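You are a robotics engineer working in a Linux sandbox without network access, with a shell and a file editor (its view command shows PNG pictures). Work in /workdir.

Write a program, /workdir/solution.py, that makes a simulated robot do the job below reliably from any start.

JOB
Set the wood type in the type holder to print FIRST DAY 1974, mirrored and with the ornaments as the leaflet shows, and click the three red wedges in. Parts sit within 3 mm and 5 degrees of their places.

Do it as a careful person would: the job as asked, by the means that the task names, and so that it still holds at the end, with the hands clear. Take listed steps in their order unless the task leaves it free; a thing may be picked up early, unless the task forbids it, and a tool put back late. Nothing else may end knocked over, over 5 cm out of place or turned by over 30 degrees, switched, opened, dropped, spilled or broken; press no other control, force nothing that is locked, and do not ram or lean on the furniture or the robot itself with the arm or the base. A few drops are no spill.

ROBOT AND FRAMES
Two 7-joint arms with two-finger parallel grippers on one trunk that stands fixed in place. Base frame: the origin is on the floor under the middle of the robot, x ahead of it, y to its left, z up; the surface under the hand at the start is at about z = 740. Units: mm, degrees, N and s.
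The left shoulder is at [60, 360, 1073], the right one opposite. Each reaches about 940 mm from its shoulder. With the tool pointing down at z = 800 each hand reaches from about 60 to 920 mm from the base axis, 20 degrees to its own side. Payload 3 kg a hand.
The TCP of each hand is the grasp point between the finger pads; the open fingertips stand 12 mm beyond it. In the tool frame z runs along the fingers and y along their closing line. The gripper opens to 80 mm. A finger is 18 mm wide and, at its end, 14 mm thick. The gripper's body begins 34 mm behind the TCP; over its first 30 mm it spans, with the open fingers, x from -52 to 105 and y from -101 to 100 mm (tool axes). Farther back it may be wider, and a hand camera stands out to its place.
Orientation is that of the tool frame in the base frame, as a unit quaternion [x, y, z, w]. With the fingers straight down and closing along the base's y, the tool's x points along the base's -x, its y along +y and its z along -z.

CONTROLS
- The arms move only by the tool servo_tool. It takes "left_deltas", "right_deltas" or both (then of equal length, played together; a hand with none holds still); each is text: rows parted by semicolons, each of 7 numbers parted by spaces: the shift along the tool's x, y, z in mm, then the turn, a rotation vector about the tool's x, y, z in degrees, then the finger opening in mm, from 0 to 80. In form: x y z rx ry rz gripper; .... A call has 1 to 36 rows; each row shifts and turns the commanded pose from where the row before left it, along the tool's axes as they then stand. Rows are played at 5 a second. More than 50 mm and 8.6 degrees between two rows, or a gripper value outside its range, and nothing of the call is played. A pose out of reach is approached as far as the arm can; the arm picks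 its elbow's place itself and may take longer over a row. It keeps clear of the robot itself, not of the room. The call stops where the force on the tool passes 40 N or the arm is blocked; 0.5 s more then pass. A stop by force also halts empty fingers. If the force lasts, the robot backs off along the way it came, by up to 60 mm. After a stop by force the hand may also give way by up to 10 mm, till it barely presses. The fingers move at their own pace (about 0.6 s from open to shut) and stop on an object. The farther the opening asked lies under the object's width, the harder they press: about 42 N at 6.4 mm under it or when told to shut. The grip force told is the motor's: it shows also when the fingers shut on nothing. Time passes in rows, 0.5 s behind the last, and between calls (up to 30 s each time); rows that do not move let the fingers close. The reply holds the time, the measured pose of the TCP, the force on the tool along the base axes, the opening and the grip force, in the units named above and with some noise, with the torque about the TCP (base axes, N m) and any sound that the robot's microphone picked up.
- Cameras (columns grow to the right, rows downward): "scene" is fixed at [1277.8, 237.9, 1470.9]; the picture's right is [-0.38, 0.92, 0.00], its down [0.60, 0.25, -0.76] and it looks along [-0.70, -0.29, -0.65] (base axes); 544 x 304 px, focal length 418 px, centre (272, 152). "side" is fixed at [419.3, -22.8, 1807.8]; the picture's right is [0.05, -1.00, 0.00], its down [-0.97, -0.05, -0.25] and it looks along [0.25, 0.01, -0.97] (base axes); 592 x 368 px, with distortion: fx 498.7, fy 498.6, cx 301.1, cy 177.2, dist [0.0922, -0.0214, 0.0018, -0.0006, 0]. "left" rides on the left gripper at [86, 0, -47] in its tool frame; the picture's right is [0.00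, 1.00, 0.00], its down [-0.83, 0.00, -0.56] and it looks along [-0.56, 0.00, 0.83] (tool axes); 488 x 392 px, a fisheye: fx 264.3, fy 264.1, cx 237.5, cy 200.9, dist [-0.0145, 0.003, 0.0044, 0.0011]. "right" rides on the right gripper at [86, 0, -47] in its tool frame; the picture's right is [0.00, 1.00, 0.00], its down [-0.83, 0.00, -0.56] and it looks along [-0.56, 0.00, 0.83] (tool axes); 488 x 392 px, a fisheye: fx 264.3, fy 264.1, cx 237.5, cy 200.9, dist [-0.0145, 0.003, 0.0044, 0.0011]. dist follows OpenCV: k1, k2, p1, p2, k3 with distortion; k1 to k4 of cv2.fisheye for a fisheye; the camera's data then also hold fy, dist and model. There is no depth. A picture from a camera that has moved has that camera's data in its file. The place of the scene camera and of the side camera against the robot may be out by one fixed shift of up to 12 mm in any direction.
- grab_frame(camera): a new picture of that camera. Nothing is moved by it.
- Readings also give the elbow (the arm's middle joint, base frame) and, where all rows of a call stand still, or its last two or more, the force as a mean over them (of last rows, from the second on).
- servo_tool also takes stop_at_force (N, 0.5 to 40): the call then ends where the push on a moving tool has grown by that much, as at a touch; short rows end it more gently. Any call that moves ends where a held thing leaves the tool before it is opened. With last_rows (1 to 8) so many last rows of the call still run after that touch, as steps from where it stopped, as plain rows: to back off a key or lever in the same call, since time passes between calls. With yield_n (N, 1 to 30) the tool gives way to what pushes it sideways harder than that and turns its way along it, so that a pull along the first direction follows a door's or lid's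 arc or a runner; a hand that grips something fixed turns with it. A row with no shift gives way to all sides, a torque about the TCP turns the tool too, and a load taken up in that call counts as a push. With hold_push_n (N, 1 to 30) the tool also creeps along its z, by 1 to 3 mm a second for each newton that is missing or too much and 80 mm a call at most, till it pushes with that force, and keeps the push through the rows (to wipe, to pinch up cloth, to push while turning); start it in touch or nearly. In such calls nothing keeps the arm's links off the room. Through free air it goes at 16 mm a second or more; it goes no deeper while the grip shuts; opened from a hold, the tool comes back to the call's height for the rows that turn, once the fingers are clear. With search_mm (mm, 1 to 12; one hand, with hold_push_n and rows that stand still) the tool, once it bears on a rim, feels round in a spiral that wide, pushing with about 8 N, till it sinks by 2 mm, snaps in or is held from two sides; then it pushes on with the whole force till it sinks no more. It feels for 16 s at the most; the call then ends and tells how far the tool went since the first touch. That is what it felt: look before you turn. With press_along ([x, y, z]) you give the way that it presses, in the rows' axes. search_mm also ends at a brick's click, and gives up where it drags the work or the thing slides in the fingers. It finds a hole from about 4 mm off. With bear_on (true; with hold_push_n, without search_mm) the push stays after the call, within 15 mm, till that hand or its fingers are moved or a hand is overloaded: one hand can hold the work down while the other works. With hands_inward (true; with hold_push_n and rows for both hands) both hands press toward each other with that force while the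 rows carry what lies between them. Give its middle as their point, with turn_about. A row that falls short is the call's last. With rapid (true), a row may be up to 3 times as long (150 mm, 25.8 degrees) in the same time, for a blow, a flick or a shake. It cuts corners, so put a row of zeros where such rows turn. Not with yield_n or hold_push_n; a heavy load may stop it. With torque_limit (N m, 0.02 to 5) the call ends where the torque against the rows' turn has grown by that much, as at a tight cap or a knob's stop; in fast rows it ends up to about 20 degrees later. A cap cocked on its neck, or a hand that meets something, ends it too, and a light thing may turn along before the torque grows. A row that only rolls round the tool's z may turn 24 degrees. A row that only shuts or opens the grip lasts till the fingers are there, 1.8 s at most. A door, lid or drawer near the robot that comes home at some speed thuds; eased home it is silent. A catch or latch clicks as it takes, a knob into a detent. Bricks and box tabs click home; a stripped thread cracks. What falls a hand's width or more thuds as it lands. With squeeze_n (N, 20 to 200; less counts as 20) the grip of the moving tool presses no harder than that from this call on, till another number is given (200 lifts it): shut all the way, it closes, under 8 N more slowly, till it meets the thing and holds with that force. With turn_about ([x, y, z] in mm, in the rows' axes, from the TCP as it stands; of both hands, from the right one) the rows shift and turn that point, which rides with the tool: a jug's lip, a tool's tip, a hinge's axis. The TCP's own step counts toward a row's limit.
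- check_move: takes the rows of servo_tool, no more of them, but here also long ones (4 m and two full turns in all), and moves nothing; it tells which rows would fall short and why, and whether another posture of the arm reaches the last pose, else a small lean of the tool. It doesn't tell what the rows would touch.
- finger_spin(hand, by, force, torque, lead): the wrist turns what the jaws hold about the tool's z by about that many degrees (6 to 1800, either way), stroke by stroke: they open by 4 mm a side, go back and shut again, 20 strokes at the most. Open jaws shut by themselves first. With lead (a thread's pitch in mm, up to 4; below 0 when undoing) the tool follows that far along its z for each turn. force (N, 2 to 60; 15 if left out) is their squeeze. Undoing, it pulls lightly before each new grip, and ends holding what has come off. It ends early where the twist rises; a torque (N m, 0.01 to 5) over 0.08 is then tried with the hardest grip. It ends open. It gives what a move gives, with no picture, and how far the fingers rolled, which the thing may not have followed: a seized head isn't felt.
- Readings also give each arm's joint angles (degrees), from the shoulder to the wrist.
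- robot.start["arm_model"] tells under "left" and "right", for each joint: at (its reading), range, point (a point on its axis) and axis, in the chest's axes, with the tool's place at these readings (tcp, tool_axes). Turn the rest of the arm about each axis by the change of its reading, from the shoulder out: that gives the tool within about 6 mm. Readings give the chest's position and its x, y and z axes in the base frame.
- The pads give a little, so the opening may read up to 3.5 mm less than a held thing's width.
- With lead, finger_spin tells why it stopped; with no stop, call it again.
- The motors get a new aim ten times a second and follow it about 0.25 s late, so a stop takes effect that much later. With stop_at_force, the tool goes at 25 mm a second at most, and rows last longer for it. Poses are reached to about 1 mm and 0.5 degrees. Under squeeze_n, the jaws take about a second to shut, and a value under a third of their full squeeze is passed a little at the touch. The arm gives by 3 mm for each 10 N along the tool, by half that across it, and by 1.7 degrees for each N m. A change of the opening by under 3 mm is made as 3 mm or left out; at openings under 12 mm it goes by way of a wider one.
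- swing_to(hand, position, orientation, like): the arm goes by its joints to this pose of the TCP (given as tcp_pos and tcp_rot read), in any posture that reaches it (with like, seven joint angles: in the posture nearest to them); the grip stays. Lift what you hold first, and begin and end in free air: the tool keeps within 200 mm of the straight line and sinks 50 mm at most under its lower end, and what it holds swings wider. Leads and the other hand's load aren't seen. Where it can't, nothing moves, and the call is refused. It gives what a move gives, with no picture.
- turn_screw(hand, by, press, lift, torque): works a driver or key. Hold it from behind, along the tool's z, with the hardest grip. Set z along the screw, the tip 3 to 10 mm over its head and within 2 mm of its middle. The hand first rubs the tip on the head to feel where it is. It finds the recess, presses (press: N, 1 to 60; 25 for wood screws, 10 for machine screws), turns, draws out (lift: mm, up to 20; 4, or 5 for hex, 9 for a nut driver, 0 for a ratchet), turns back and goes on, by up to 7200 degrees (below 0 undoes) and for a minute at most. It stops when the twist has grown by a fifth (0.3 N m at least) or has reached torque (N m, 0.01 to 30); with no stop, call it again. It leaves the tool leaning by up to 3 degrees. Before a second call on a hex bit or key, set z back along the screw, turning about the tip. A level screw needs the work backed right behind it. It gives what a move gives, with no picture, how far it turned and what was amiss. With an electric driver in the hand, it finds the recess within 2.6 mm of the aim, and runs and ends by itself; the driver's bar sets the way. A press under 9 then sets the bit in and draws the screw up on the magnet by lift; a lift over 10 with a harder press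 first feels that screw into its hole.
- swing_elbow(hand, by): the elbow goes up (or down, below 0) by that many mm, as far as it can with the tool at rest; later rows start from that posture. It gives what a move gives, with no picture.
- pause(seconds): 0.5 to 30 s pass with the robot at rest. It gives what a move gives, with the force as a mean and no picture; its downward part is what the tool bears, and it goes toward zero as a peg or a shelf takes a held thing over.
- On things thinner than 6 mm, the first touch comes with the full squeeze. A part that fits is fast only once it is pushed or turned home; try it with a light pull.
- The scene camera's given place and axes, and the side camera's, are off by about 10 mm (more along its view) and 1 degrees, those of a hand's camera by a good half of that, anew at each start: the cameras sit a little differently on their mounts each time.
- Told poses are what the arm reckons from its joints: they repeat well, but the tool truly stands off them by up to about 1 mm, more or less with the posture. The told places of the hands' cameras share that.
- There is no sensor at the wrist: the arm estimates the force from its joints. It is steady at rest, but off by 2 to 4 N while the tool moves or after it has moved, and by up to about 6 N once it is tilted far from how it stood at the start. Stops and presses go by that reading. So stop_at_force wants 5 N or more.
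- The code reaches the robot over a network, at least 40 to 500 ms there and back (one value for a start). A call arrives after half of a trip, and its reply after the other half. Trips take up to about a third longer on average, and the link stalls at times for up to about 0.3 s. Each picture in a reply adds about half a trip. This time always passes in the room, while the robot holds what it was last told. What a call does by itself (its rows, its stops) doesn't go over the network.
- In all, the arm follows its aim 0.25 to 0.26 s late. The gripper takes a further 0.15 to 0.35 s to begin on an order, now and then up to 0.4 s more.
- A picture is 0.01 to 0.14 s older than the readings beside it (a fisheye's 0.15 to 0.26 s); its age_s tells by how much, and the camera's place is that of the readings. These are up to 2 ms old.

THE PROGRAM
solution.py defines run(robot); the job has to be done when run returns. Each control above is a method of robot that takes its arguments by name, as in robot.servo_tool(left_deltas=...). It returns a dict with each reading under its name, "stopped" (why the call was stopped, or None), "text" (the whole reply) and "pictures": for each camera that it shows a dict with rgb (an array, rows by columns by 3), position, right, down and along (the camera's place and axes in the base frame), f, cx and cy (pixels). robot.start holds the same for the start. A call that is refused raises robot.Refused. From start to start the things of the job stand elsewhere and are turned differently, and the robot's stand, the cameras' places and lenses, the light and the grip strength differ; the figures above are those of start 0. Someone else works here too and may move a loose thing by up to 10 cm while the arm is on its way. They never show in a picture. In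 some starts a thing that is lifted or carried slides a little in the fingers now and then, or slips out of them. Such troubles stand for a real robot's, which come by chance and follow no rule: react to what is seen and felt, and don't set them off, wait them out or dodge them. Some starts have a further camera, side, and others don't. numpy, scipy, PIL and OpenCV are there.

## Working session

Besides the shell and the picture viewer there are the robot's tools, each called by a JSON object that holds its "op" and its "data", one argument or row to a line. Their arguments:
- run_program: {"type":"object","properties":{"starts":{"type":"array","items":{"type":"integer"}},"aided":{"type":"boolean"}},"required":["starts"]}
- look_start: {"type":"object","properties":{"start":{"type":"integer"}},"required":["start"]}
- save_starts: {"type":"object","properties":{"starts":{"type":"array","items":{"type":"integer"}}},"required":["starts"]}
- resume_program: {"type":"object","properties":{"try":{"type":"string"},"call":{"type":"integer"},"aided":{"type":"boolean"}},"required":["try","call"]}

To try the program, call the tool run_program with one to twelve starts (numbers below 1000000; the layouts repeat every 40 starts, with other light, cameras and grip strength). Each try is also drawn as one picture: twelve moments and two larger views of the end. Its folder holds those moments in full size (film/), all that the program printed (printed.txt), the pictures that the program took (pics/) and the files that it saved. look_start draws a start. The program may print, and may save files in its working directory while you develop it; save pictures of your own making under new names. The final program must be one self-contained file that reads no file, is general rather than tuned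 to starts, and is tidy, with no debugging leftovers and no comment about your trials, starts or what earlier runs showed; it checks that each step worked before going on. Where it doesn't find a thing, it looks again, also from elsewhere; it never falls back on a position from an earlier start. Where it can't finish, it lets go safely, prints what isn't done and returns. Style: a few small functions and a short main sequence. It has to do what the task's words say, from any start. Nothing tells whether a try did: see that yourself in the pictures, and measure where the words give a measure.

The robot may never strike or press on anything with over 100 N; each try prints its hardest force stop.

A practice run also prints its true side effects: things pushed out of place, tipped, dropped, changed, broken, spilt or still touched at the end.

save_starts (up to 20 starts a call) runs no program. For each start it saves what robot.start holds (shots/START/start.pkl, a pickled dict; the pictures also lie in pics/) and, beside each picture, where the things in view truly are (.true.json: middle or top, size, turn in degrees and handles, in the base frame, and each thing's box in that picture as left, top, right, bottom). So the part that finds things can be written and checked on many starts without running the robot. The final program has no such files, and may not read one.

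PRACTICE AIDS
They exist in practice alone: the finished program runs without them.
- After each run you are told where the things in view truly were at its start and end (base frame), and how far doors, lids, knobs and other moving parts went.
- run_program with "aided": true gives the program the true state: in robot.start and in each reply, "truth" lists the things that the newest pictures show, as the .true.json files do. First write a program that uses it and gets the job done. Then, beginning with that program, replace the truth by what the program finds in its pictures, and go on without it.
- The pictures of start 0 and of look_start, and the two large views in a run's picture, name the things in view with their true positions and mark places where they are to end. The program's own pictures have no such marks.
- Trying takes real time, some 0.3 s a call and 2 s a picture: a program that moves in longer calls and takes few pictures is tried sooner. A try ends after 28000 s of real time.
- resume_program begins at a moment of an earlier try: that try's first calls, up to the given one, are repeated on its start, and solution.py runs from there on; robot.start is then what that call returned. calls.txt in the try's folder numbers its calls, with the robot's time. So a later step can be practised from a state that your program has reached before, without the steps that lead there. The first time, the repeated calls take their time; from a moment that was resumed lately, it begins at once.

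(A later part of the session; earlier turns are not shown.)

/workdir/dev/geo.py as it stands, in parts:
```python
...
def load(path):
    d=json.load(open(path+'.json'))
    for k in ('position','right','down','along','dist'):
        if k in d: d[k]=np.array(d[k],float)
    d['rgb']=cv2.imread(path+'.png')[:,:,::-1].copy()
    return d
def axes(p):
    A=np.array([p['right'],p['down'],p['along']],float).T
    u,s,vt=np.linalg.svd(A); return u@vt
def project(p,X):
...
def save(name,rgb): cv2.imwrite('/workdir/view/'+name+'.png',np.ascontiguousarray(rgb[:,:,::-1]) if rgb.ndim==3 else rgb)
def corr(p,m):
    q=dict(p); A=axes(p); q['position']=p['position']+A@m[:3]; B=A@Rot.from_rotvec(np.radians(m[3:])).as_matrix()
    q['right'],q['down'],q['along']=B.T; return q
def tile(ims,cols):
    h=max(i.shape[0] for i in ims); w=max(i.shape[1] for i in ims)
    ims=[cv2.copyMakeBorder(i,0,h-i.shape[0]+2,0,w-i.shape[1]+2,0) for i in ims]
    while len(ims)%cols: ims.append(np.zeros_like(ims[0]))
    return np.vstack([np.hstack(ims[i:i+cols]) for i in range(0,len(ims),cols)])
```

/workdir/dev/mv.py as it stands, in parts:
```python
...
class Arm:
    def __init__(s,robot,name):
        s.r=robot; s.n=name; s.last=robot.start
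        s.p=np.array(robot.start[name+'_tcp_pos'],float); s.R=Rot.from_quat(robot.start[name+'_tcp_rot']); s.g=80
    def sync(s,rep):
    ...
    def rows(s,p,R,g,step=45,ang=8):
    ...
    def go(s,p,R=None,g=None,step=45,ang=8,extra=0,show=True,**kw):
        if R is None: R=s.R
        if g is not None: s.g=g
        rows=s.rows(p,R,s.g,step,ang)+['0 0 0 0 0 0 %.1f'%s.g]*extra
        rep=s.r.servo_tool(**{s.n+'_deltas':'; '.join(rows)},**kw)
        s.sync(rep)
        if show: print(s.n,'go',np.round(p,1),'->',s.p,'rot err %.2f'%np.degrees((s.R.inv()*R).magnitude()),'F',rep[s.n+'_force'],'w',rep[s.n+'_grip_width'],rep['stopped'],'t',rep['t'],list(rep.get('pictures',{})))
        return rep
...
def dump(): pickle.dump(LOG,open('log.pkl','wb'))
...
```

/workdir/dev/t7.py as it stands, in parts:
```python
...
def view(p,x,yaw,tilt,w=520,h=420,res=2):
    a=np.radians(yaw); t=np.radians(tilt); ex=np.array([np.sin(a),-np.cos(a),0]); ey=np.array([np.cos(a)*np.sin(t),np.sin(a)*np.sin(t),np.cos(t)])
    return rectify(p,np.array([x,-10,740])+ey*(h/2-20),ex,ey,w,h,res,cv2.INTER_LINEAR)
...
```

View /workdir/view/a.png

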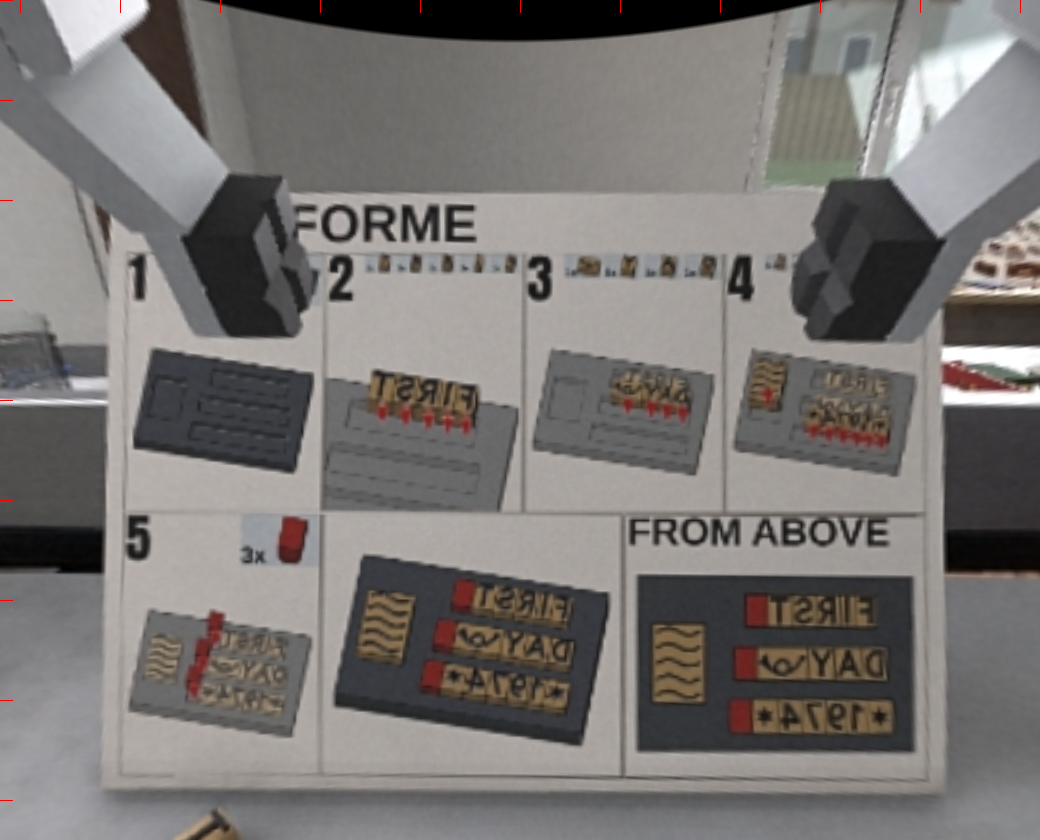

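View /workdir/view/b.png

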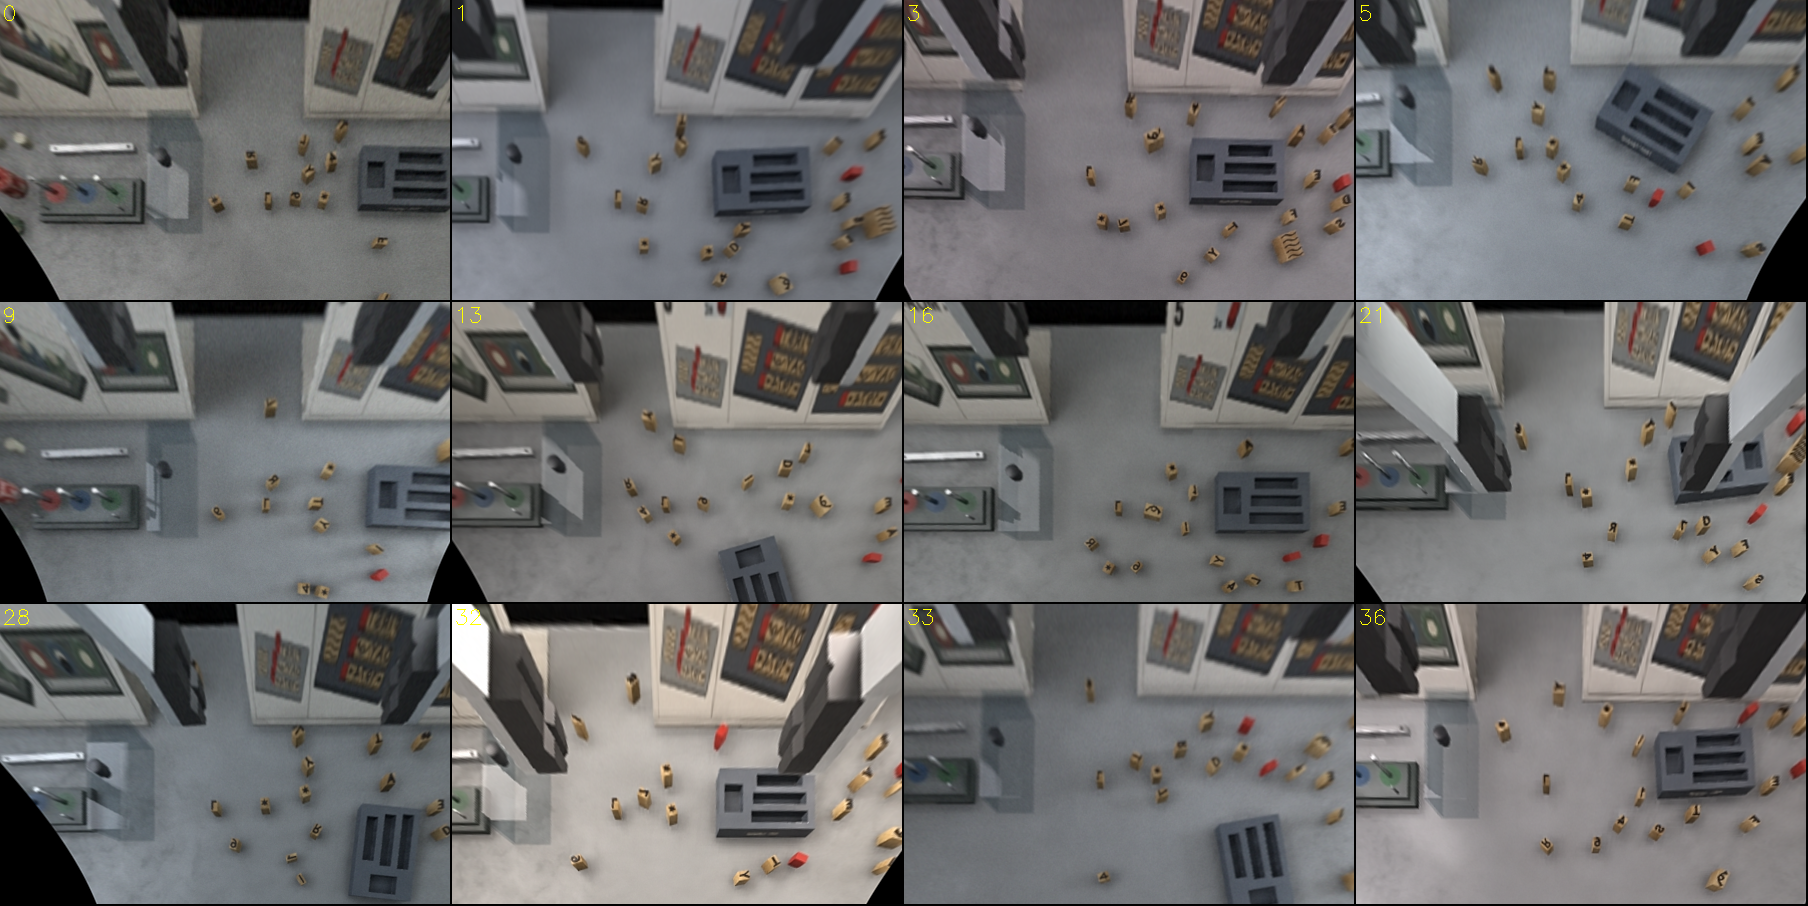

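```bash
cd /workdir/dev; cat > t8.py <<'E'
from geo import *
import pickle
L=pickle.load(open('/workdir/runs/007_start0/log.pkl','rb')); M=pickle.load(open('cal0.pkl','rb'))[0]
ims=[]
def crop(q,X,s=40,k=4):
    u,v=project(q,X).round().astype(int); im=cv2.copyMakeBorder(q['rgb'],s,s,s,s,0)[v:v+2*s,u:u+2*s][::-1,::-1]
    return np.clip(cv2.resize(im,None,fx=k,fy=k,interpolation=cv2.INTER_CUBIC)*1.5,0,255).astype(np.uint8)
for n in ('032','035','030'):
    ims.append(crop(corr(load('/workdir/runs/004_start0/pics/%s_right'%n),M['right']),[560,-183,752],45))
for n in ('008','037'):
    q=corr(load('/workdir/runs/006_start0/pics/%s_right'%n),M['right']); ims.append(crop(q,q['position']+axes(q)@np.array([-6,40,90]),45))
for n in ('011',):
    q=corr(load('/workdir/runs/006_start0/pics/%s_right'%n),M['right']); ims.append(np.clip(cv2.resize(q['rgb'][250:350,170:270][::-1,::-1],None,fx=3.6,fy=3.6,interpolation=cv2.INTER_CUBIC)*2.,0,255).astype(np.uint8))
q=load('/workdir/runs/006_start0/pics/019_left'); ims.append(np.clip(cv2.resize(q['rgb'][160:392,120:352][::-1,::-1],None,fx=1.55,fy=1.55,interpolation=cv2.INTER_CUBIC)*1.5,0,255).astype(np.uint8))
q=load('/workdir/runs/006_start0/pics/021_left'); ims.append(np.clip(cv2.resize(q['rgb'][160:392,120:352][::-1,::-1],None,fx=1.55,fy=1.55,interpolation=cv2.INTER_CUBIC)*1.5,0,255).astype(np.uint8))
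q=load('/workdir/runs/004_start0/pics/032_right'); ims.append(np.clip(cv2.resize(q['rgb'][272:392,20:140][::-1,::-1],None,fx=3,fy=3,interpolation=cv2.INTER_CUBIC)*2.,0,255).astype(np.uint8))
e=[e for e in L if e['tag']=='wave'][3]; ims.append(crop(corr(e['pic'],M['right']),[708,-285,752],90,2))
save('a',tile(ims,5))
E
python3 t8.py
```

```text
(no output)
```

View /workdir/view/a.png

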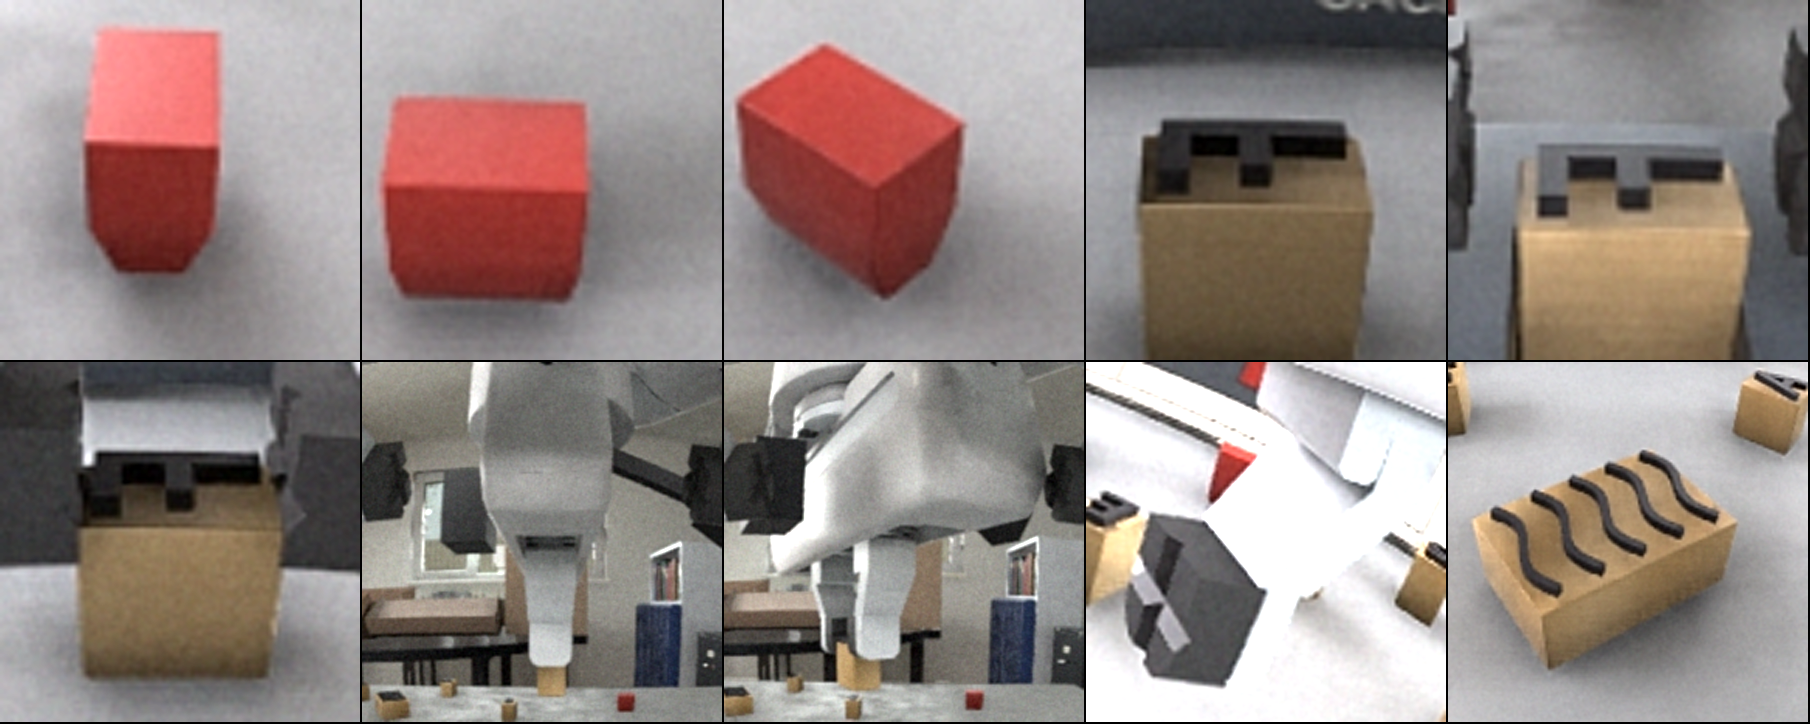

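```bash
cd /workdir/dev; mkdir -p parts; cat > parts/a_things.py <<'E'
"""Set FIRST DAY 1974 in wood type, mirrored, in the type holder and click the three wedges in.

Lengths are in mm, angles in degrees, poses are 4 x 4 matrices in the base frame. A part's own frame has its
origin in the middle of its foot, x along the row and z up to its face.
"""
from dataclasses import dataclass, field
from functools import lru_cache
from itertools import product

import cv2
import numpy as np
from scipy.ndimage import gaussian_filter1d
from scipy.optimize import least_squares, linear_sum_assignment
from scipy.spatial.transform import Rotation

# ---------------------------------------------------------------- what the things look like

TABLE = 740.0
RIM, FLOOR = TABLE + 22, TABLE + 10
BODY, FACE = 20.5, 23.0
STROKE = 2.7

# Width along the row, depth across it and the strokes of the face, mirrored as they are cut.
KINDS = {
    "F": (13.0, 21.0, "2.9 -7.3 2.9 7.1 -3.8 7.1; 2.9 .4 -2.9 .4"),
    "I": (10.0, 21.0, "0 -7.3 0 7.3"),
    "R": (15.0, 21.0, "3.8 -7.3 3.8 7.1 -.5 7.1 -3.3 6 -4.4 3.5 -3.3 1 -.5 0 3.8 0; -.3 -.5 -4.2 -7.2"),
    "S": (14.0, 21.0, "3.5 5.3 1.5 7 -1.5 7 -3.8 4.8 -3.3 1.7 0 0 3.3 -1.7 3.8 -4.8 1.5 -7 -1.5 -7 -3.5 -5.3"),
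    "T": (15.5, 21.0, "-5 7.1 5 7.1; 0 7.1 0 -7.3"),
    "D": (16.0, 21.0, "4.3 -7.1 4.3 7.1 .5 7.1 -2.8 5.8 -4.8 2.3 -4.8 -2.3 -2.8 -5.8 .5 -7.1 4.3 -7.1"),
    "A": (17.0, 21.0, "-5.3 -7.3 0 7.2 5.3 -7.3; -3.5 -3 3.5 -3"),
    "Y": (16.0, 21.0, "-4.6 7.1 0 -.3 4.6 7.1; 0 -.3 0 -7.3"),
    "1": (11.5, 21.0, "-1.6 -7.3 -1.6 7.1 2.2 4.6"),
    "9": (14.0, 21.0, "-4 3 -2.8 6 0 7.1 2.8 6 4 3 2.8 0 0 -1.1 -2.8 0 -4 3 -3.8 -2 -2 -5.7 1.7 -7"),
    "7": (14.0, 21.0, "4 7.1 -4 7.1 1.5 -7.2"),
    "4": (15.5, 21.0, "-2.5 -7.3 -2.5 7.1 4.4 -3.3 -5 -3.3"),
    "star": (16.0, 21.0, "0 6.8 1.5 2.6 5.9 3.4 3 0 5.9 -3.4 1.5 -2.6 0 -6.8 -1.5 -2.6 -5.9 -3.4 -3 0 -5.9 3.4 -1.5 2.6"),
    "horn": (33.0, 21.0, "-12 1.5 -8 -3.3 -4 -5.8 0 -6.5 4 -5.7 8 -2.5 12.5 3.5; -13 .8 -11 4 -10.5 0;"
                         "0 -6.5 -4 -4.5 -4 -.5 0 1.5 4 -.5 4 -4.5 0 -6.5"),
    "waves": (33.0, 50.5, ""),
    "wedge": (14.0, 21.0, ""),
    "E": (13.0, 21.0, "-3.8 -7.1 2.9 -7.1 2.9 7.1 -3.8 7.1; 2.9 .2 -2.9 .2"),
    "L": (12.5, 21.0, "2.7 7.3 2.7 -7.1 -3.6 -7.1"),
    "2": (14.0, 21.0, "3.6 4.8 1.6 7 -1.5 7 -3.8 4.6 -3.2 1.4 4 -7.1 -4 -7.1"),
}
SAME_BOTH_WAYS = {"I", "S", "star", "waves", "wedge"}
WEDGE_HEIGHT, WEDGE_FOOT, WEDGE_TAPER = 21.0, (9.0, 19.0), 6.0

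# The holder seen from above: its outline and its pockets as middle x, middle y, length, width.
OUTLINE = (0.0, 0.0, 176.0, 112.0)
POCKETS = [(22.7, 33.5, 83.85, 21.85), (22.7, 0.0, 98.05, 21.85), (22.7, -33.5, 104.0, 21.85), (-61.7, 0.0, 34.1, 51.5)]
# What the leaflet puts into each pocket, from its right end on; a wedge closes each of the three rows.
LINES = [["F", "I", "R", "S", "T"], ["D", "A", "Y", "horn"], ["star", "1", "9", "7", "4", "star"], ["waves"]]


def numbers(text):
    """Point lists from text: x y x y ..., parted by semicolons."""
    return [np.array(part.split(), float).reshape(-1, 2) for part in text.split(";") if part.strip()]


def rectangle(x, y, length, width, z=0.0):
    return np.array([[x + i * length / 2, y + j * width / 2, z] for i, j in ((-1, -1), (1, -1), (1, 1), (-1, 1))])


@lru_cache(None)
def solid(kind):
    """Corners of a part's body and its faces as lists of corner numbers, anticlockwise from outside."""
    size = KINDS[kind][:2]
    levels = [(size, 0), (size, BODY)]
    if kind == "wedge":
        levels = [(WEDGE_FOOT, 0), (size, WEDGE_TAPER), (size, WEDGE_HEIGHT)]
    corners = np.vstack([rectangle(0, 0, *extent, z) for extent, z in levels])
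    last = len(corners) - 4
    sides = [[k + i, k + (i + 1) % 4, k + 4 + (i + 1) % 4, k + 4 + i] for k in range(0, last, 4) for i in range(4)]
    return corners, np.array([[last, last + 1, last + 2, last + 3], [3, 2, 1, 0]] + sides)


@lru_cache(None)
def glyph(kind):
    """The raised face as a bitmap of 8 px a mm, and the matrix that takes its pixels to the part's x, y."""
    width, depth, text = KINDS[kind]
    strokes, thickness = numbers(text), STROKE
    if kind == "waves":
        x = np.linspace(-13.5, 13.5, 25)
        strokes, thickness = [np.c_[x, y - 2.1 * np.sin(x * np.pi / 14)] for y in (-20, -10, 0, 10, 20)], 1.8
    bitmap = np.zeros((int(depth * 8), int(width * 8)), np.uint8)
    middle = (np.array(bitmap.shape[::-1]) - 1) / 2
    lines = [np.int32((stroke * 8 + middle) * 16) for stroke in strokes]
    if kind == "star":
        cv2.fillPoly(bitmap, lines, 255, shift=4)
    else:
        cv2.polylines(bitmap, lines, False, 255, round(thickness * 8), shift=4)
    return bitmap, np.array([[1 / 8, 0, -middle[0] / 8], [0, 1 / 8, -middle[1] / 8], [0, 0, 1]])


# ---------------------------------------------------------------- poses


def pose(position=(0, 0, 0), turn=(0, 0, 0)):
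    """A pose from a position and a rotation vector."""
    matrix = np.eye(4)
    matrix[:3, :3] = cv2.Rodrigues(np.radians(np.array(turn, float)))[0]
    matrix[:3, 3] = position
    return matrix


def upright(x, y, z, yaw):
    return pose((x, y, z), (0, 0, yaw))


def shifted(matrix, shift):
    return pose(shift) @ matrix


def inverse(matrix):
    return np.linalg.inv(matrix)


def apply(matrix, points):
    return np.asarray(points, float) @ matrix[:3, :3].T + matrix[:3, 3]


def turn_of(matrix):
    return Rotation.from_matrix(matrix[:3, :3]).as_rotvec(degrees=True)


def yaw_of(matrix):
    return np.degrees(np.arctan2(matrix[1, 0], matrix[0, 0]))


def tilt_of(matrix):
    return np.degrees(np.arccos(np.clip(matrix[2, 2], -1, 1)))


def wrapped(angle, period=360):
    return (angle + period / 2) % period - period / 2


def unit(vector):
    return vector / np.linalg.norm(vector, axis=-1, keepdims=True)


def apart(a, b):
    """Distance between two points, seen from above."""
    return float(np.hypot(a[0] - b[0], a[1] - b[1]))


@dataclass(eq=False)
class Part:
    kind: str
    pose: np.ndarray
    misfit: float = 0.0
    seated: bool = False

    @property
    def middle(self):
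        return apply(self.pose, (0, 0, BODY / 2))

    @property
    def corners(self):
        return apply(self.pose, rectangle(0, 0, *KINDS[self.kind][:2])[[0, 1, 2, 3] * 2] + np.repeat([[0, 0, 0], [0, 0, FACE]], 4, 0))


E
cat > parts/b_view.py <<'E'
# ---------------------------------------------------------------- pictures


class View:
    """A picture of a hand camera, with the camera's true mount taken into account."""

    def __init__(self, picture, camera, tool=None, opening=80.0):
        self.picture, self.camera, self.tool, self.opening = picture, camera, tool, opening
        left, _, right = np.linalg.svd(np.array([picture[axis] for axis in ("right", "down", "along")], float).T)
        self.told = pose(picture["position"])
        self.told[:3, :3] = left @ right
        self.focal = np.array([picture["f"], picture.get("fy", picture["f"])])
        self.centre = np.array([picture["cx"], picture["cy"]])
        rgb = np.asarray(picture["rgb"], np.float32)
        if camera.balance is None:
            grey = np.median(rgb[20:200, 100:-100].reshape(-1, 3), axis=0)
            camera.balance = np.float32(grey.mean() / grey)
        glare = np.clip((rgb.min(axis=2, keepdims=True) - 215) / 30, 0, 1)
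        red, green, blue = np.moveaxis(rgb * (camera.balance * (1 - glare) + glare), 2, 0)
        self.grey = (red + green + blue) / 3
        self.wood = np.maximum(np.minimum(red - blue, 3 * (green - blue)), 0)
        self.red = np.maximum(red - green - 1.2 * np.maximum(green - blue, 0), 0)

    @property
    def pose(self):
        return self.told @ self.camera.mount

    @property
    def eye(self):
        return self.pose[:3, 3]

    def bent(self, angle):
        return angle * np.polyval([*self.picture["dist"][::-1], 1], angle ** 2)

    def project(self, points, mount=None):
        at = self.pose if mount is None else self.told @ mount
        local = (np.asarray(points, float) - at[:3, 3]) @ at[:3, :3]
        radius = np.hypot(local[..., :1], local[..., 1:2]) + 1e-9
        return local[..., :2] * self.bent(np.arctan2(radius, local[..., 2:])) / radius * self.focal + self.centre

    def ray(self, pixel):
        flat = (np.asarray(pixel, float) - self.centre) / self.focal
        radius = np.linalg.norm(flat) + 1e-9
        angles = np.linspace(0, 1.4, 200)
        angle = np.interp(radius, self.bent(angles), angles)
        return self.pose[:3, :3] @ np.r_[flat / radius * np.sin(angle), np.cos(angle)]

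    def on_level(self, pixel, z):
        ray = self.ray(pixel)
        return self.eye + ray * (z - self.eye[2]) / min(ray[2], -1e-3)

    @property
    def clear(self):
        """1 where the picture shows the room, 0 outside the lens and on the hand's own fingers."""
        if not hasattr(self, "_clear"):
            self._clear = np.zeros(self.grey.shape, np.float32)
            cv2.circle(self._clear, np.int32(self.centre).tolist(), int(self.focal[0] * 1.0), 1, -1)
            self._clear[[0, -1]] = self._clear[:, [0, -1]] = 0
            for side, (low, high) in product((1, -1), FINGER_OUTLINES):
                corners = np.array(list(product(*zip(low, high)))) + (0, self.opening / 2, 0)
                outline = self.project(apply(self.tool, corners * (1, side, 1)))
                cv2.fillConvexPoly(self._clear, cv2.convexHull(np.int32(outline)), 0)
        return self._clear

    def sample(self, image, points, smooth=cv2.INTER_LINEAR):
        """The image's values where these points (rows by columns by 3) appear."""
        return cv2.remap(image, np.float32(self.project(points)), None, smooth)

    def shows(self, points):
        return bool(self.sample(self.clear, np.reshape(points, (1, -1, 3))).min() > 0.5)

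    def colour_of(self, kind):
        return self.red if kind == "wedge" else self.wood


FINGER_OUTLINES = [((-10, -1, -10), (10, 15, 13)), ((-12, 7, -40), (12, 28, -8)), ((-33, -40, -60), (33, 80, -33))]


class Patch:
    """A small undistorted cut-out of a view round a point, onto which parts can be drawn for comparison."""

    FINE = 3

    def __init__(self, view, point, radius):
        self.view, self.eye = view, view.eye
        along = unit(point - self.eye)
        right = unit(np.cross(view.pose[:3, 1], along))
        axes = np.array([right, np.cross(along, right), along])
        self.scale = min(view.focal[0] / np.linalg.norm(point - self.eye), 48 / radius)
        focal = self.scale * np.linalg.norm(point - self.eye)
        self.size = 2 * int(radius * self.scale + 3)
        steps = (np.arange(self.size) - (self.size - 1) / 2) / focal
        self.points = self.eye + along + steps[None, :, None] * axes[0] + steps[:, None, None] * axes[1]
        middle = (self.size * self.FINE - 1) / 2
        lens = np.array([[focal * self.FINE, 0, middle], [0, focal * self.FINE, middle], [0, 0, 1]])
        self.matrix = lens @ np.c_[axes, -axes @ self.eye]

    def read(self, image):
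        return self.view.sample(image, self.points)

    def canvas(self):
        return np.zeros((self.size * self.FINE,) * 2, np.uint8)

    def outline(self, points):
        image = points @ self.matrix[:, :3].T + self.matrix[:, 3]
        return np.int32(np.clip(image[:, :2] / np.maximum(image[:, 2:], 1), -4000, 4000) * 16)

    def shrunk(self, canvas):
        small = cv2.resize(canvas, (self.size,) * 2, interpolation=cv2.INTER_AREA)
        return cv2.GaussianBlur(np.float32(small) / 255, (5, 5), 0.7)

    def silhouette(self, points):
        return self.shrunk(cv2.fillConvexPoly(self.canvas(), cv2.convexHull(self.outline(points)), 255, shift=4)) > 0.3

    def draw(self, kind, at):
        """How much of each pixel every face of the part covers with its own colour."""
        corners, faces = solid(kind)
        corners = apply(at, corners)
        normals = np.cross(corners[faces[:, 1]] - corners[faces[:, 0]], corners[faces[:, 2]] - corners[faces[:, 1]])
        facing = faces[np.einsum("ij,ij->i", normals, self.eye - corners[faces[:, 0]]) > 0]
        outline, labels = self.outline(corners), self.canvas()
        for number, face in enumerate(facing):
            cv2.fillConvexPoly(labels, outline[face], number + 1, shift=4)
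        if kind != "wedge" and apply(inverse(at), self.eye)[2] > BODY:
            bitmap, to_part = glyph(kind)
            for z in (BODY, (BODY + FACE) / 2, FACE):
                warp = self.matrix @ at @ np.array([[1, 0, 0], [0, 1, 0], [0, 0, z], [0, 0, 1]]) @ to_part
                labels[cv2.warpPerspective(bitmap, warp, labels.shape, flags=cv2.INTER_NEAREST) > 0] = 0
        return np.array([self.shrunk(cv2.compare(labels, n + 1, cv2.CMP_EQ)) for n in range(max(len(facing), 1))])


class Sighting:
    """The pixels of one view that tell about one part: its own and those close round it, but no other part's."""

    def __init__(self, view, part, others=(), margin=4.0):
        self.patch = patch = Patch(view, part.middle, np.linalg.norm([*KINDS[part.kind][:2], FACE + 3]) / 2 + margin)
        self.colour = patch.read(view.colour_of(part.kind))
        own = np.uint8(patch.silhouette(part.corners))
        depth = cv2.distanceTransform(own, cv2.DIST_L2, 3) - cv2.distanceTransform(1 - own, cv2.DIST_L2, 3)
        self.used = (depth > -margin * patch.scale - 1) & (patch.read(view.clear) > 0.9)
        distance = np.linalg.norm(part.middle - patch.eye)
        for other in others:
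            if other is not part and apart(other.middle, part.middle) < 90:
                covered = cv2.dilate(np.uint8(patch.silhouette(other.corners)), np.ones((5, 5))) > 0
                behind = np.linalg.norm(other.middle - patch.eye) > distance
                self.used &= ~(covered & (depth < 2)) if behind else ~covered
        self.seen = float(self.used[depth > 0].mean()) if own.any() else 0.0

    def errors(self, kind, at):
        """Differences between the picture and the drawn part, as shares of the part's colour."""
        faces, colour = self.patch.draw(kind, at)[:, self.used], self.colour[self.used]
        terms = np.vstack([np.ones_like(colour), faces.sum(axis=0), faces])
        gains = np.linalg.solve(terms @ terms.T + np.diag([1e-3, 1e-3] + [3.0] * len(faces)), terms @ colour)
        return (colour - gains @ terms) / max(gains[1], 8.0)


ON_LEVEL = np.array([[1, 0, 0, 0, 0, 0], [0, 1, 0, 0, 0, 0], [0, 0, 0, 0, 0, 4.0]])


def nudged(at, step):
    """A part's pose after a small shift and turn about its middle, both along the base's axes."""
    middle = apply(at, (0, 0, BODY / 2))
    return pose(middle + step[:3], step[3:]) @ pose(-middle) @ at


def fit_part(views, part, others=(), freedoms=ON_LEVEL, rounds=6):
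    """The part moved along the given freedoms to where its drawing matches the views best."""
    at, misfit = part.pose, 9.0
    for number in range(rounds):
        if number % 3 == 0:
            guess = Part(part.kind, at)
            sightings = [Sighting(view, guess, [other for other in others if other is not part]) for view in views]
            sightings = [sighting for sighting in sightings if sighting.seen > 0.3]
            if not sightings:
                return Part(part.kind, at, 9.0)
            probe = (1.0 if number == 0 else 0.5) / min(sighting.patch.scale for sighting in sightings)

        def errors(amounts):
            return np.concatenate([s.errors(part.kind, nudged(at, amounts @ freedoms)) for s in sightings])

        now = errors(np.zeros(len(freedoms)))
        slopes = np.array([errors(step) - errors(-step) for step in np.eye(len(freedoms)) * probe]) / (2 * probe)
        weighted = slopes / np.hypot(1, now / 0.25)
        step = -np.linalg.solve(weighted @ slopes.T + 0.3 * np.eye(len(freedoms)), weighted @ now)
        trials = {k: float(np.sqrt(np.mean(errors(np.clip(k * step, -3, 3)) ** 2))) for k in (0.5, 1, 2)}
        best = min(trials, key=trials.get)
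        at, misfit = nudged(at, np.clip(best * step, -3, 3) @ freedoms), trials[best]
    return Part(part.kind, at, misfit)


E
cat > build.sh <<'E'
#!/bin/sh
cat /workdir/dev/parts/[a-z]_*.py > /workdir/dev/core.py
E
chmod +x build.sh; ./build.sh
cat > dv.py <<'E'
import pickle, time, sys, os, json, glob
import numpy as np, cv2
import core as C
from core import *
from geo import save, tile, load
np.set_printoptions(precision=2,suppress=True,linewidth=160)
class Cam:
    def __init__(s,m=None): s.mount=np.eye(4) if m is None else pose(m[:3],m[3:]); s.balance=None
def toolof(rep,h):
    T=pose(rep[h+'_tcp_pos']); T[:3,:3]=Rotation.from_quat(rep[h+'_tcp_rot']).as_matrix(); return T
def logviews(path,cams):
    L=pickle.load(open(path,'rb'))
    for e in L: e['view']=View(e['pic'],cams[e['hand']],toolof(e['rep'],e['hand']),e['rep'][e['hand']+'_grip_width'])
    return L
def show_fit(view,part,others=(),n=130):
    s=Sighting(view,part,others); d=s.patch.draw(part.kind,part.pose).sum(0)
    rgb=s.patch.read(np.asarray(view.picture['rgb'])); e=np.zeros(s.used.shape,np.float32); 
    if s.used.any(): e[s.used]=s.errors(part.kind,part.pose)
    a=np.clip(cv2.resize(rgb,(n,n),interpolation=cv2.INTER_CUBIC)*1.3,0,255).astype(np.uint8)
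    b=cv2.resize(np.clip(128+e*200,0,255).astype(np.uint8)*s.used,(n,n),interpolation=cv2.INTER_NEAREST)
    cs,_=cv2.findContours(np.uint8(cv2.resize(d,(n,n),interpolation=cv2.INTER_CUBIC)>.5),cv2.RETR_LIST,cv2.CHAIN_APPROX_NONE); cv2.drawContours(a,cs,-1,(0,255,0),1)
    cv2.putText(a,'%s %.2f'%(part.kind,part.misfit),(2,12),0,.4,(255,255,0),1)
    return np.vstack([a,np.dstack([b]*3)])
E
cat > t9.py <<'E'
from dv import *
M=pickle.load(open('cal0.pkl','rb'))[0]; cams={h:Cam(M[h]) for h in M}
L=logviews('/workdir/runs/007_start0/log.pkl',cams)
T=dict(F=(584,51,-4),I=(475,44,-118),S=(566,-271,-5),D=(660,-381,-9),A=(777,-339,-36),horn=(870,-339,-11),one=(729,-192,69),wave=(711,-288,32),two=(782,-222,-88),E=(664,-161,-90),wedge=(561,-183,-40),wedge2=(430,-316,83),R=(745,303,5),T=(803,129,-130),Y=(718,192,-141),star=(658,370,-152),nine=(669,217,168),seven=(775,202,65),four=(742,147,-80),star2=(667,162,-108),L=(660,273,90))
N=dict(one='1',wave='waves',two='2',wedge2='wedge',nine='9',seven='7',four='4',star2='star')
ims=[];out=[];t=time.time()
for i,e in enumerate(L):
    x,y,a=T[e['tag']]; p=Part(N.get(e['tag'],e['tag']),upright(x,y,740,a))
    f=fit_part([e['view']],p,rounds=9); out.append(f)
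    print(e['tag'],'%.3f'%f.misfit,f.pose[:2,3]-[x,y],'%.1f'%wrapped(yaw_of(f.pose)-a),end=' | ' if i%4<3 else '\n')
    if i%4 in(0,2): ims.append(show_fit(e['view'],f))
print(time.time()-t)
save('a',tile(ims,14)); pickle.dump(out,open('fits0.pkl','wb'))
E
python3 t9.py
```

```text
F 0.173 [-0.25 -0.25] 0.4 | F 0.175 [0.54 0.08] 0.0 | F 0.163 [-0.73  0.02] 0.3 | F 0.135 [ 0.94 -0.37] 0.2
I 0.117 [-0.85  0.06] 0.0 | I 0.112 [-0.85 -0.08] 0.3 | I 0.147 [-1.13 -0.63] -0.2 | I 0.139 [-0.49 -0.41] 0.9
S 0.319 [ 0.42 -0.92] -1.5 | S 0.327 [0.59 0.19] -0.4 | S 0.235 [ 0.14 -0.14] 0.0 | S 0.251 [ 1.32 -0.05] -0.1
D 0.161 [0.46 0.12] -0.6 | D 0.142 [ 1.66 -1.4 ] -0.0 | D 0.154 [ 0.42 -0.26] 0.7 | D 0.133 [ 1.02 -1.04] -1.3
A 0.121 [-0.04 -0.2 ] 0.1 | A 0.141 [-0.5  0.1] -0.2 | A 0.144 [-0.7  -0.23] -0.5 | A 0.139 [ 0.47 -0.38] 1.5
horn 0.130 [1.48 0.42] 1.5 | horn 0.136 [1.27 0.41] -0.3 | horn 0.144 [ 0.18 -0.02] -0.9 | horn 0.128 [1.08 0.74] 1.3
one 0.135 [0.54 0.93] -0.1 | one 0.113 [-0.13  0.35] -0.2 | one 0.133 [-0.24 -0.59] -0.4 | one 0.130 [ 0.31 -0.17] 0.7
wave 0.435 [ 0.69 -0.47] 0.6 | wave 0.503 [1.96 0.52] -0.3 | wave 0.633 [ 0.44 -0.45] 0.7 | wave 0.541 [1.62 0.32] 1.8
two 0.127 [ 2.17 -2.7 ] 3.3 | two 0.162 [ 2.33 -3.11] 3.0 | two 0.135 [ 3.12 -3.56] 3.4 | two 0.132 [ 3.01 -3.03] 4.0
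E 0.117 [0.14 1.22] 1.4 | E 0.129 [0.99 0.95] 1.9 | E 0.133 [0.49 0.26] 0.7 | E 0.130 [ 1.05 -0.06] -1.2
wedge 0.083 [0.46 6.41] -2.6 | wedge 0.086 [0.92 6.51] -2.8 | wedge 0.154 [0.36 6.98] -4.3 | wedge 0.119 [0.54 6.28] -4.1
wedge2 0.154 [2.53 8.54] -0.7 | wedge2 3.827 [0.13 4.78] 1.9 | wedge2 0.406 [4.63 5.87] -8.0 | wedge2 0.277 [1.67 8.45] -9.9
R 0.176 [-0.29 -1.52] -0.1 | R 0.156 [ 0.13 -2.13] -0.1 | R 0.156 [ 0.08 -1.13] -0.6 | R 0.164 [ 0.39 -1.56] -0.9
T 0.158 [-1.36 -2.38] -0.2 | T 0.142 [-0.2  -2.25] -0.5 | T 0.158 [-0.48 -1.82] 0.3 | T 0.151 [-0.23 -2.25] 1.3
Y 0.138 [-0.86 -0.86] -1.2 | Y 0.123 [-0.51 -1.15] 2.3 | Y 0.133 [-1.27 -1.26] -0.0 | Y 0.146 [-0.02 -1.01] -1.0
star 0.137 [-0.19  0.28] -0.5 | star 0.126 [ 0.64 -0.92] -0.1 | star 0.139 [-0.04 -1.01] 0.2 | star 0.147 [-0.5  -0.39] -1.1
nine 0.158 [-0.56 -1.92] -0.2 | nine 0.156 [-0.14 -2.07] -0.0 | nine 0.170 [-0.3  -0.62] -0.9 | nine 0.155 [ 0.2  -1.88] 2.3
seven 0.150 [-0.82 -1.56] -0.2 | seven 0.157 [-0.38 -1.19] -0.4 | seven 0.139 [-0.66 -1.69] -0.2 | seven 0.131 [ 0.8  -1.68] 0.2
four 0.182 [-0.67 -1.17] 0.3 | four 0.142 [-0.66 -1.24] 0.1 | four 0.127 [-0.66 -1.09] 2.4 | four 0.141 [-0.46 -1.28] 0.3
star2 0.119 [-0.36 -0.78] -1.5 | star2 0.119 [ 0.15 -1.36] 0.7 | star2 0.166 [-1.02 -1.56] 0.2 | star2 0.147 [ 0.31 -1.5 ] 0.8
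L 0.316 [ 3.17 -4.38] -1.6 | L 2.775 [0.71 0.2 ] -1.9 | L 0.174 [ 4.49 -4.35] -1.9 | L 0.207 [ 6.62 -3.03] -4.4
15.962932109832764
```

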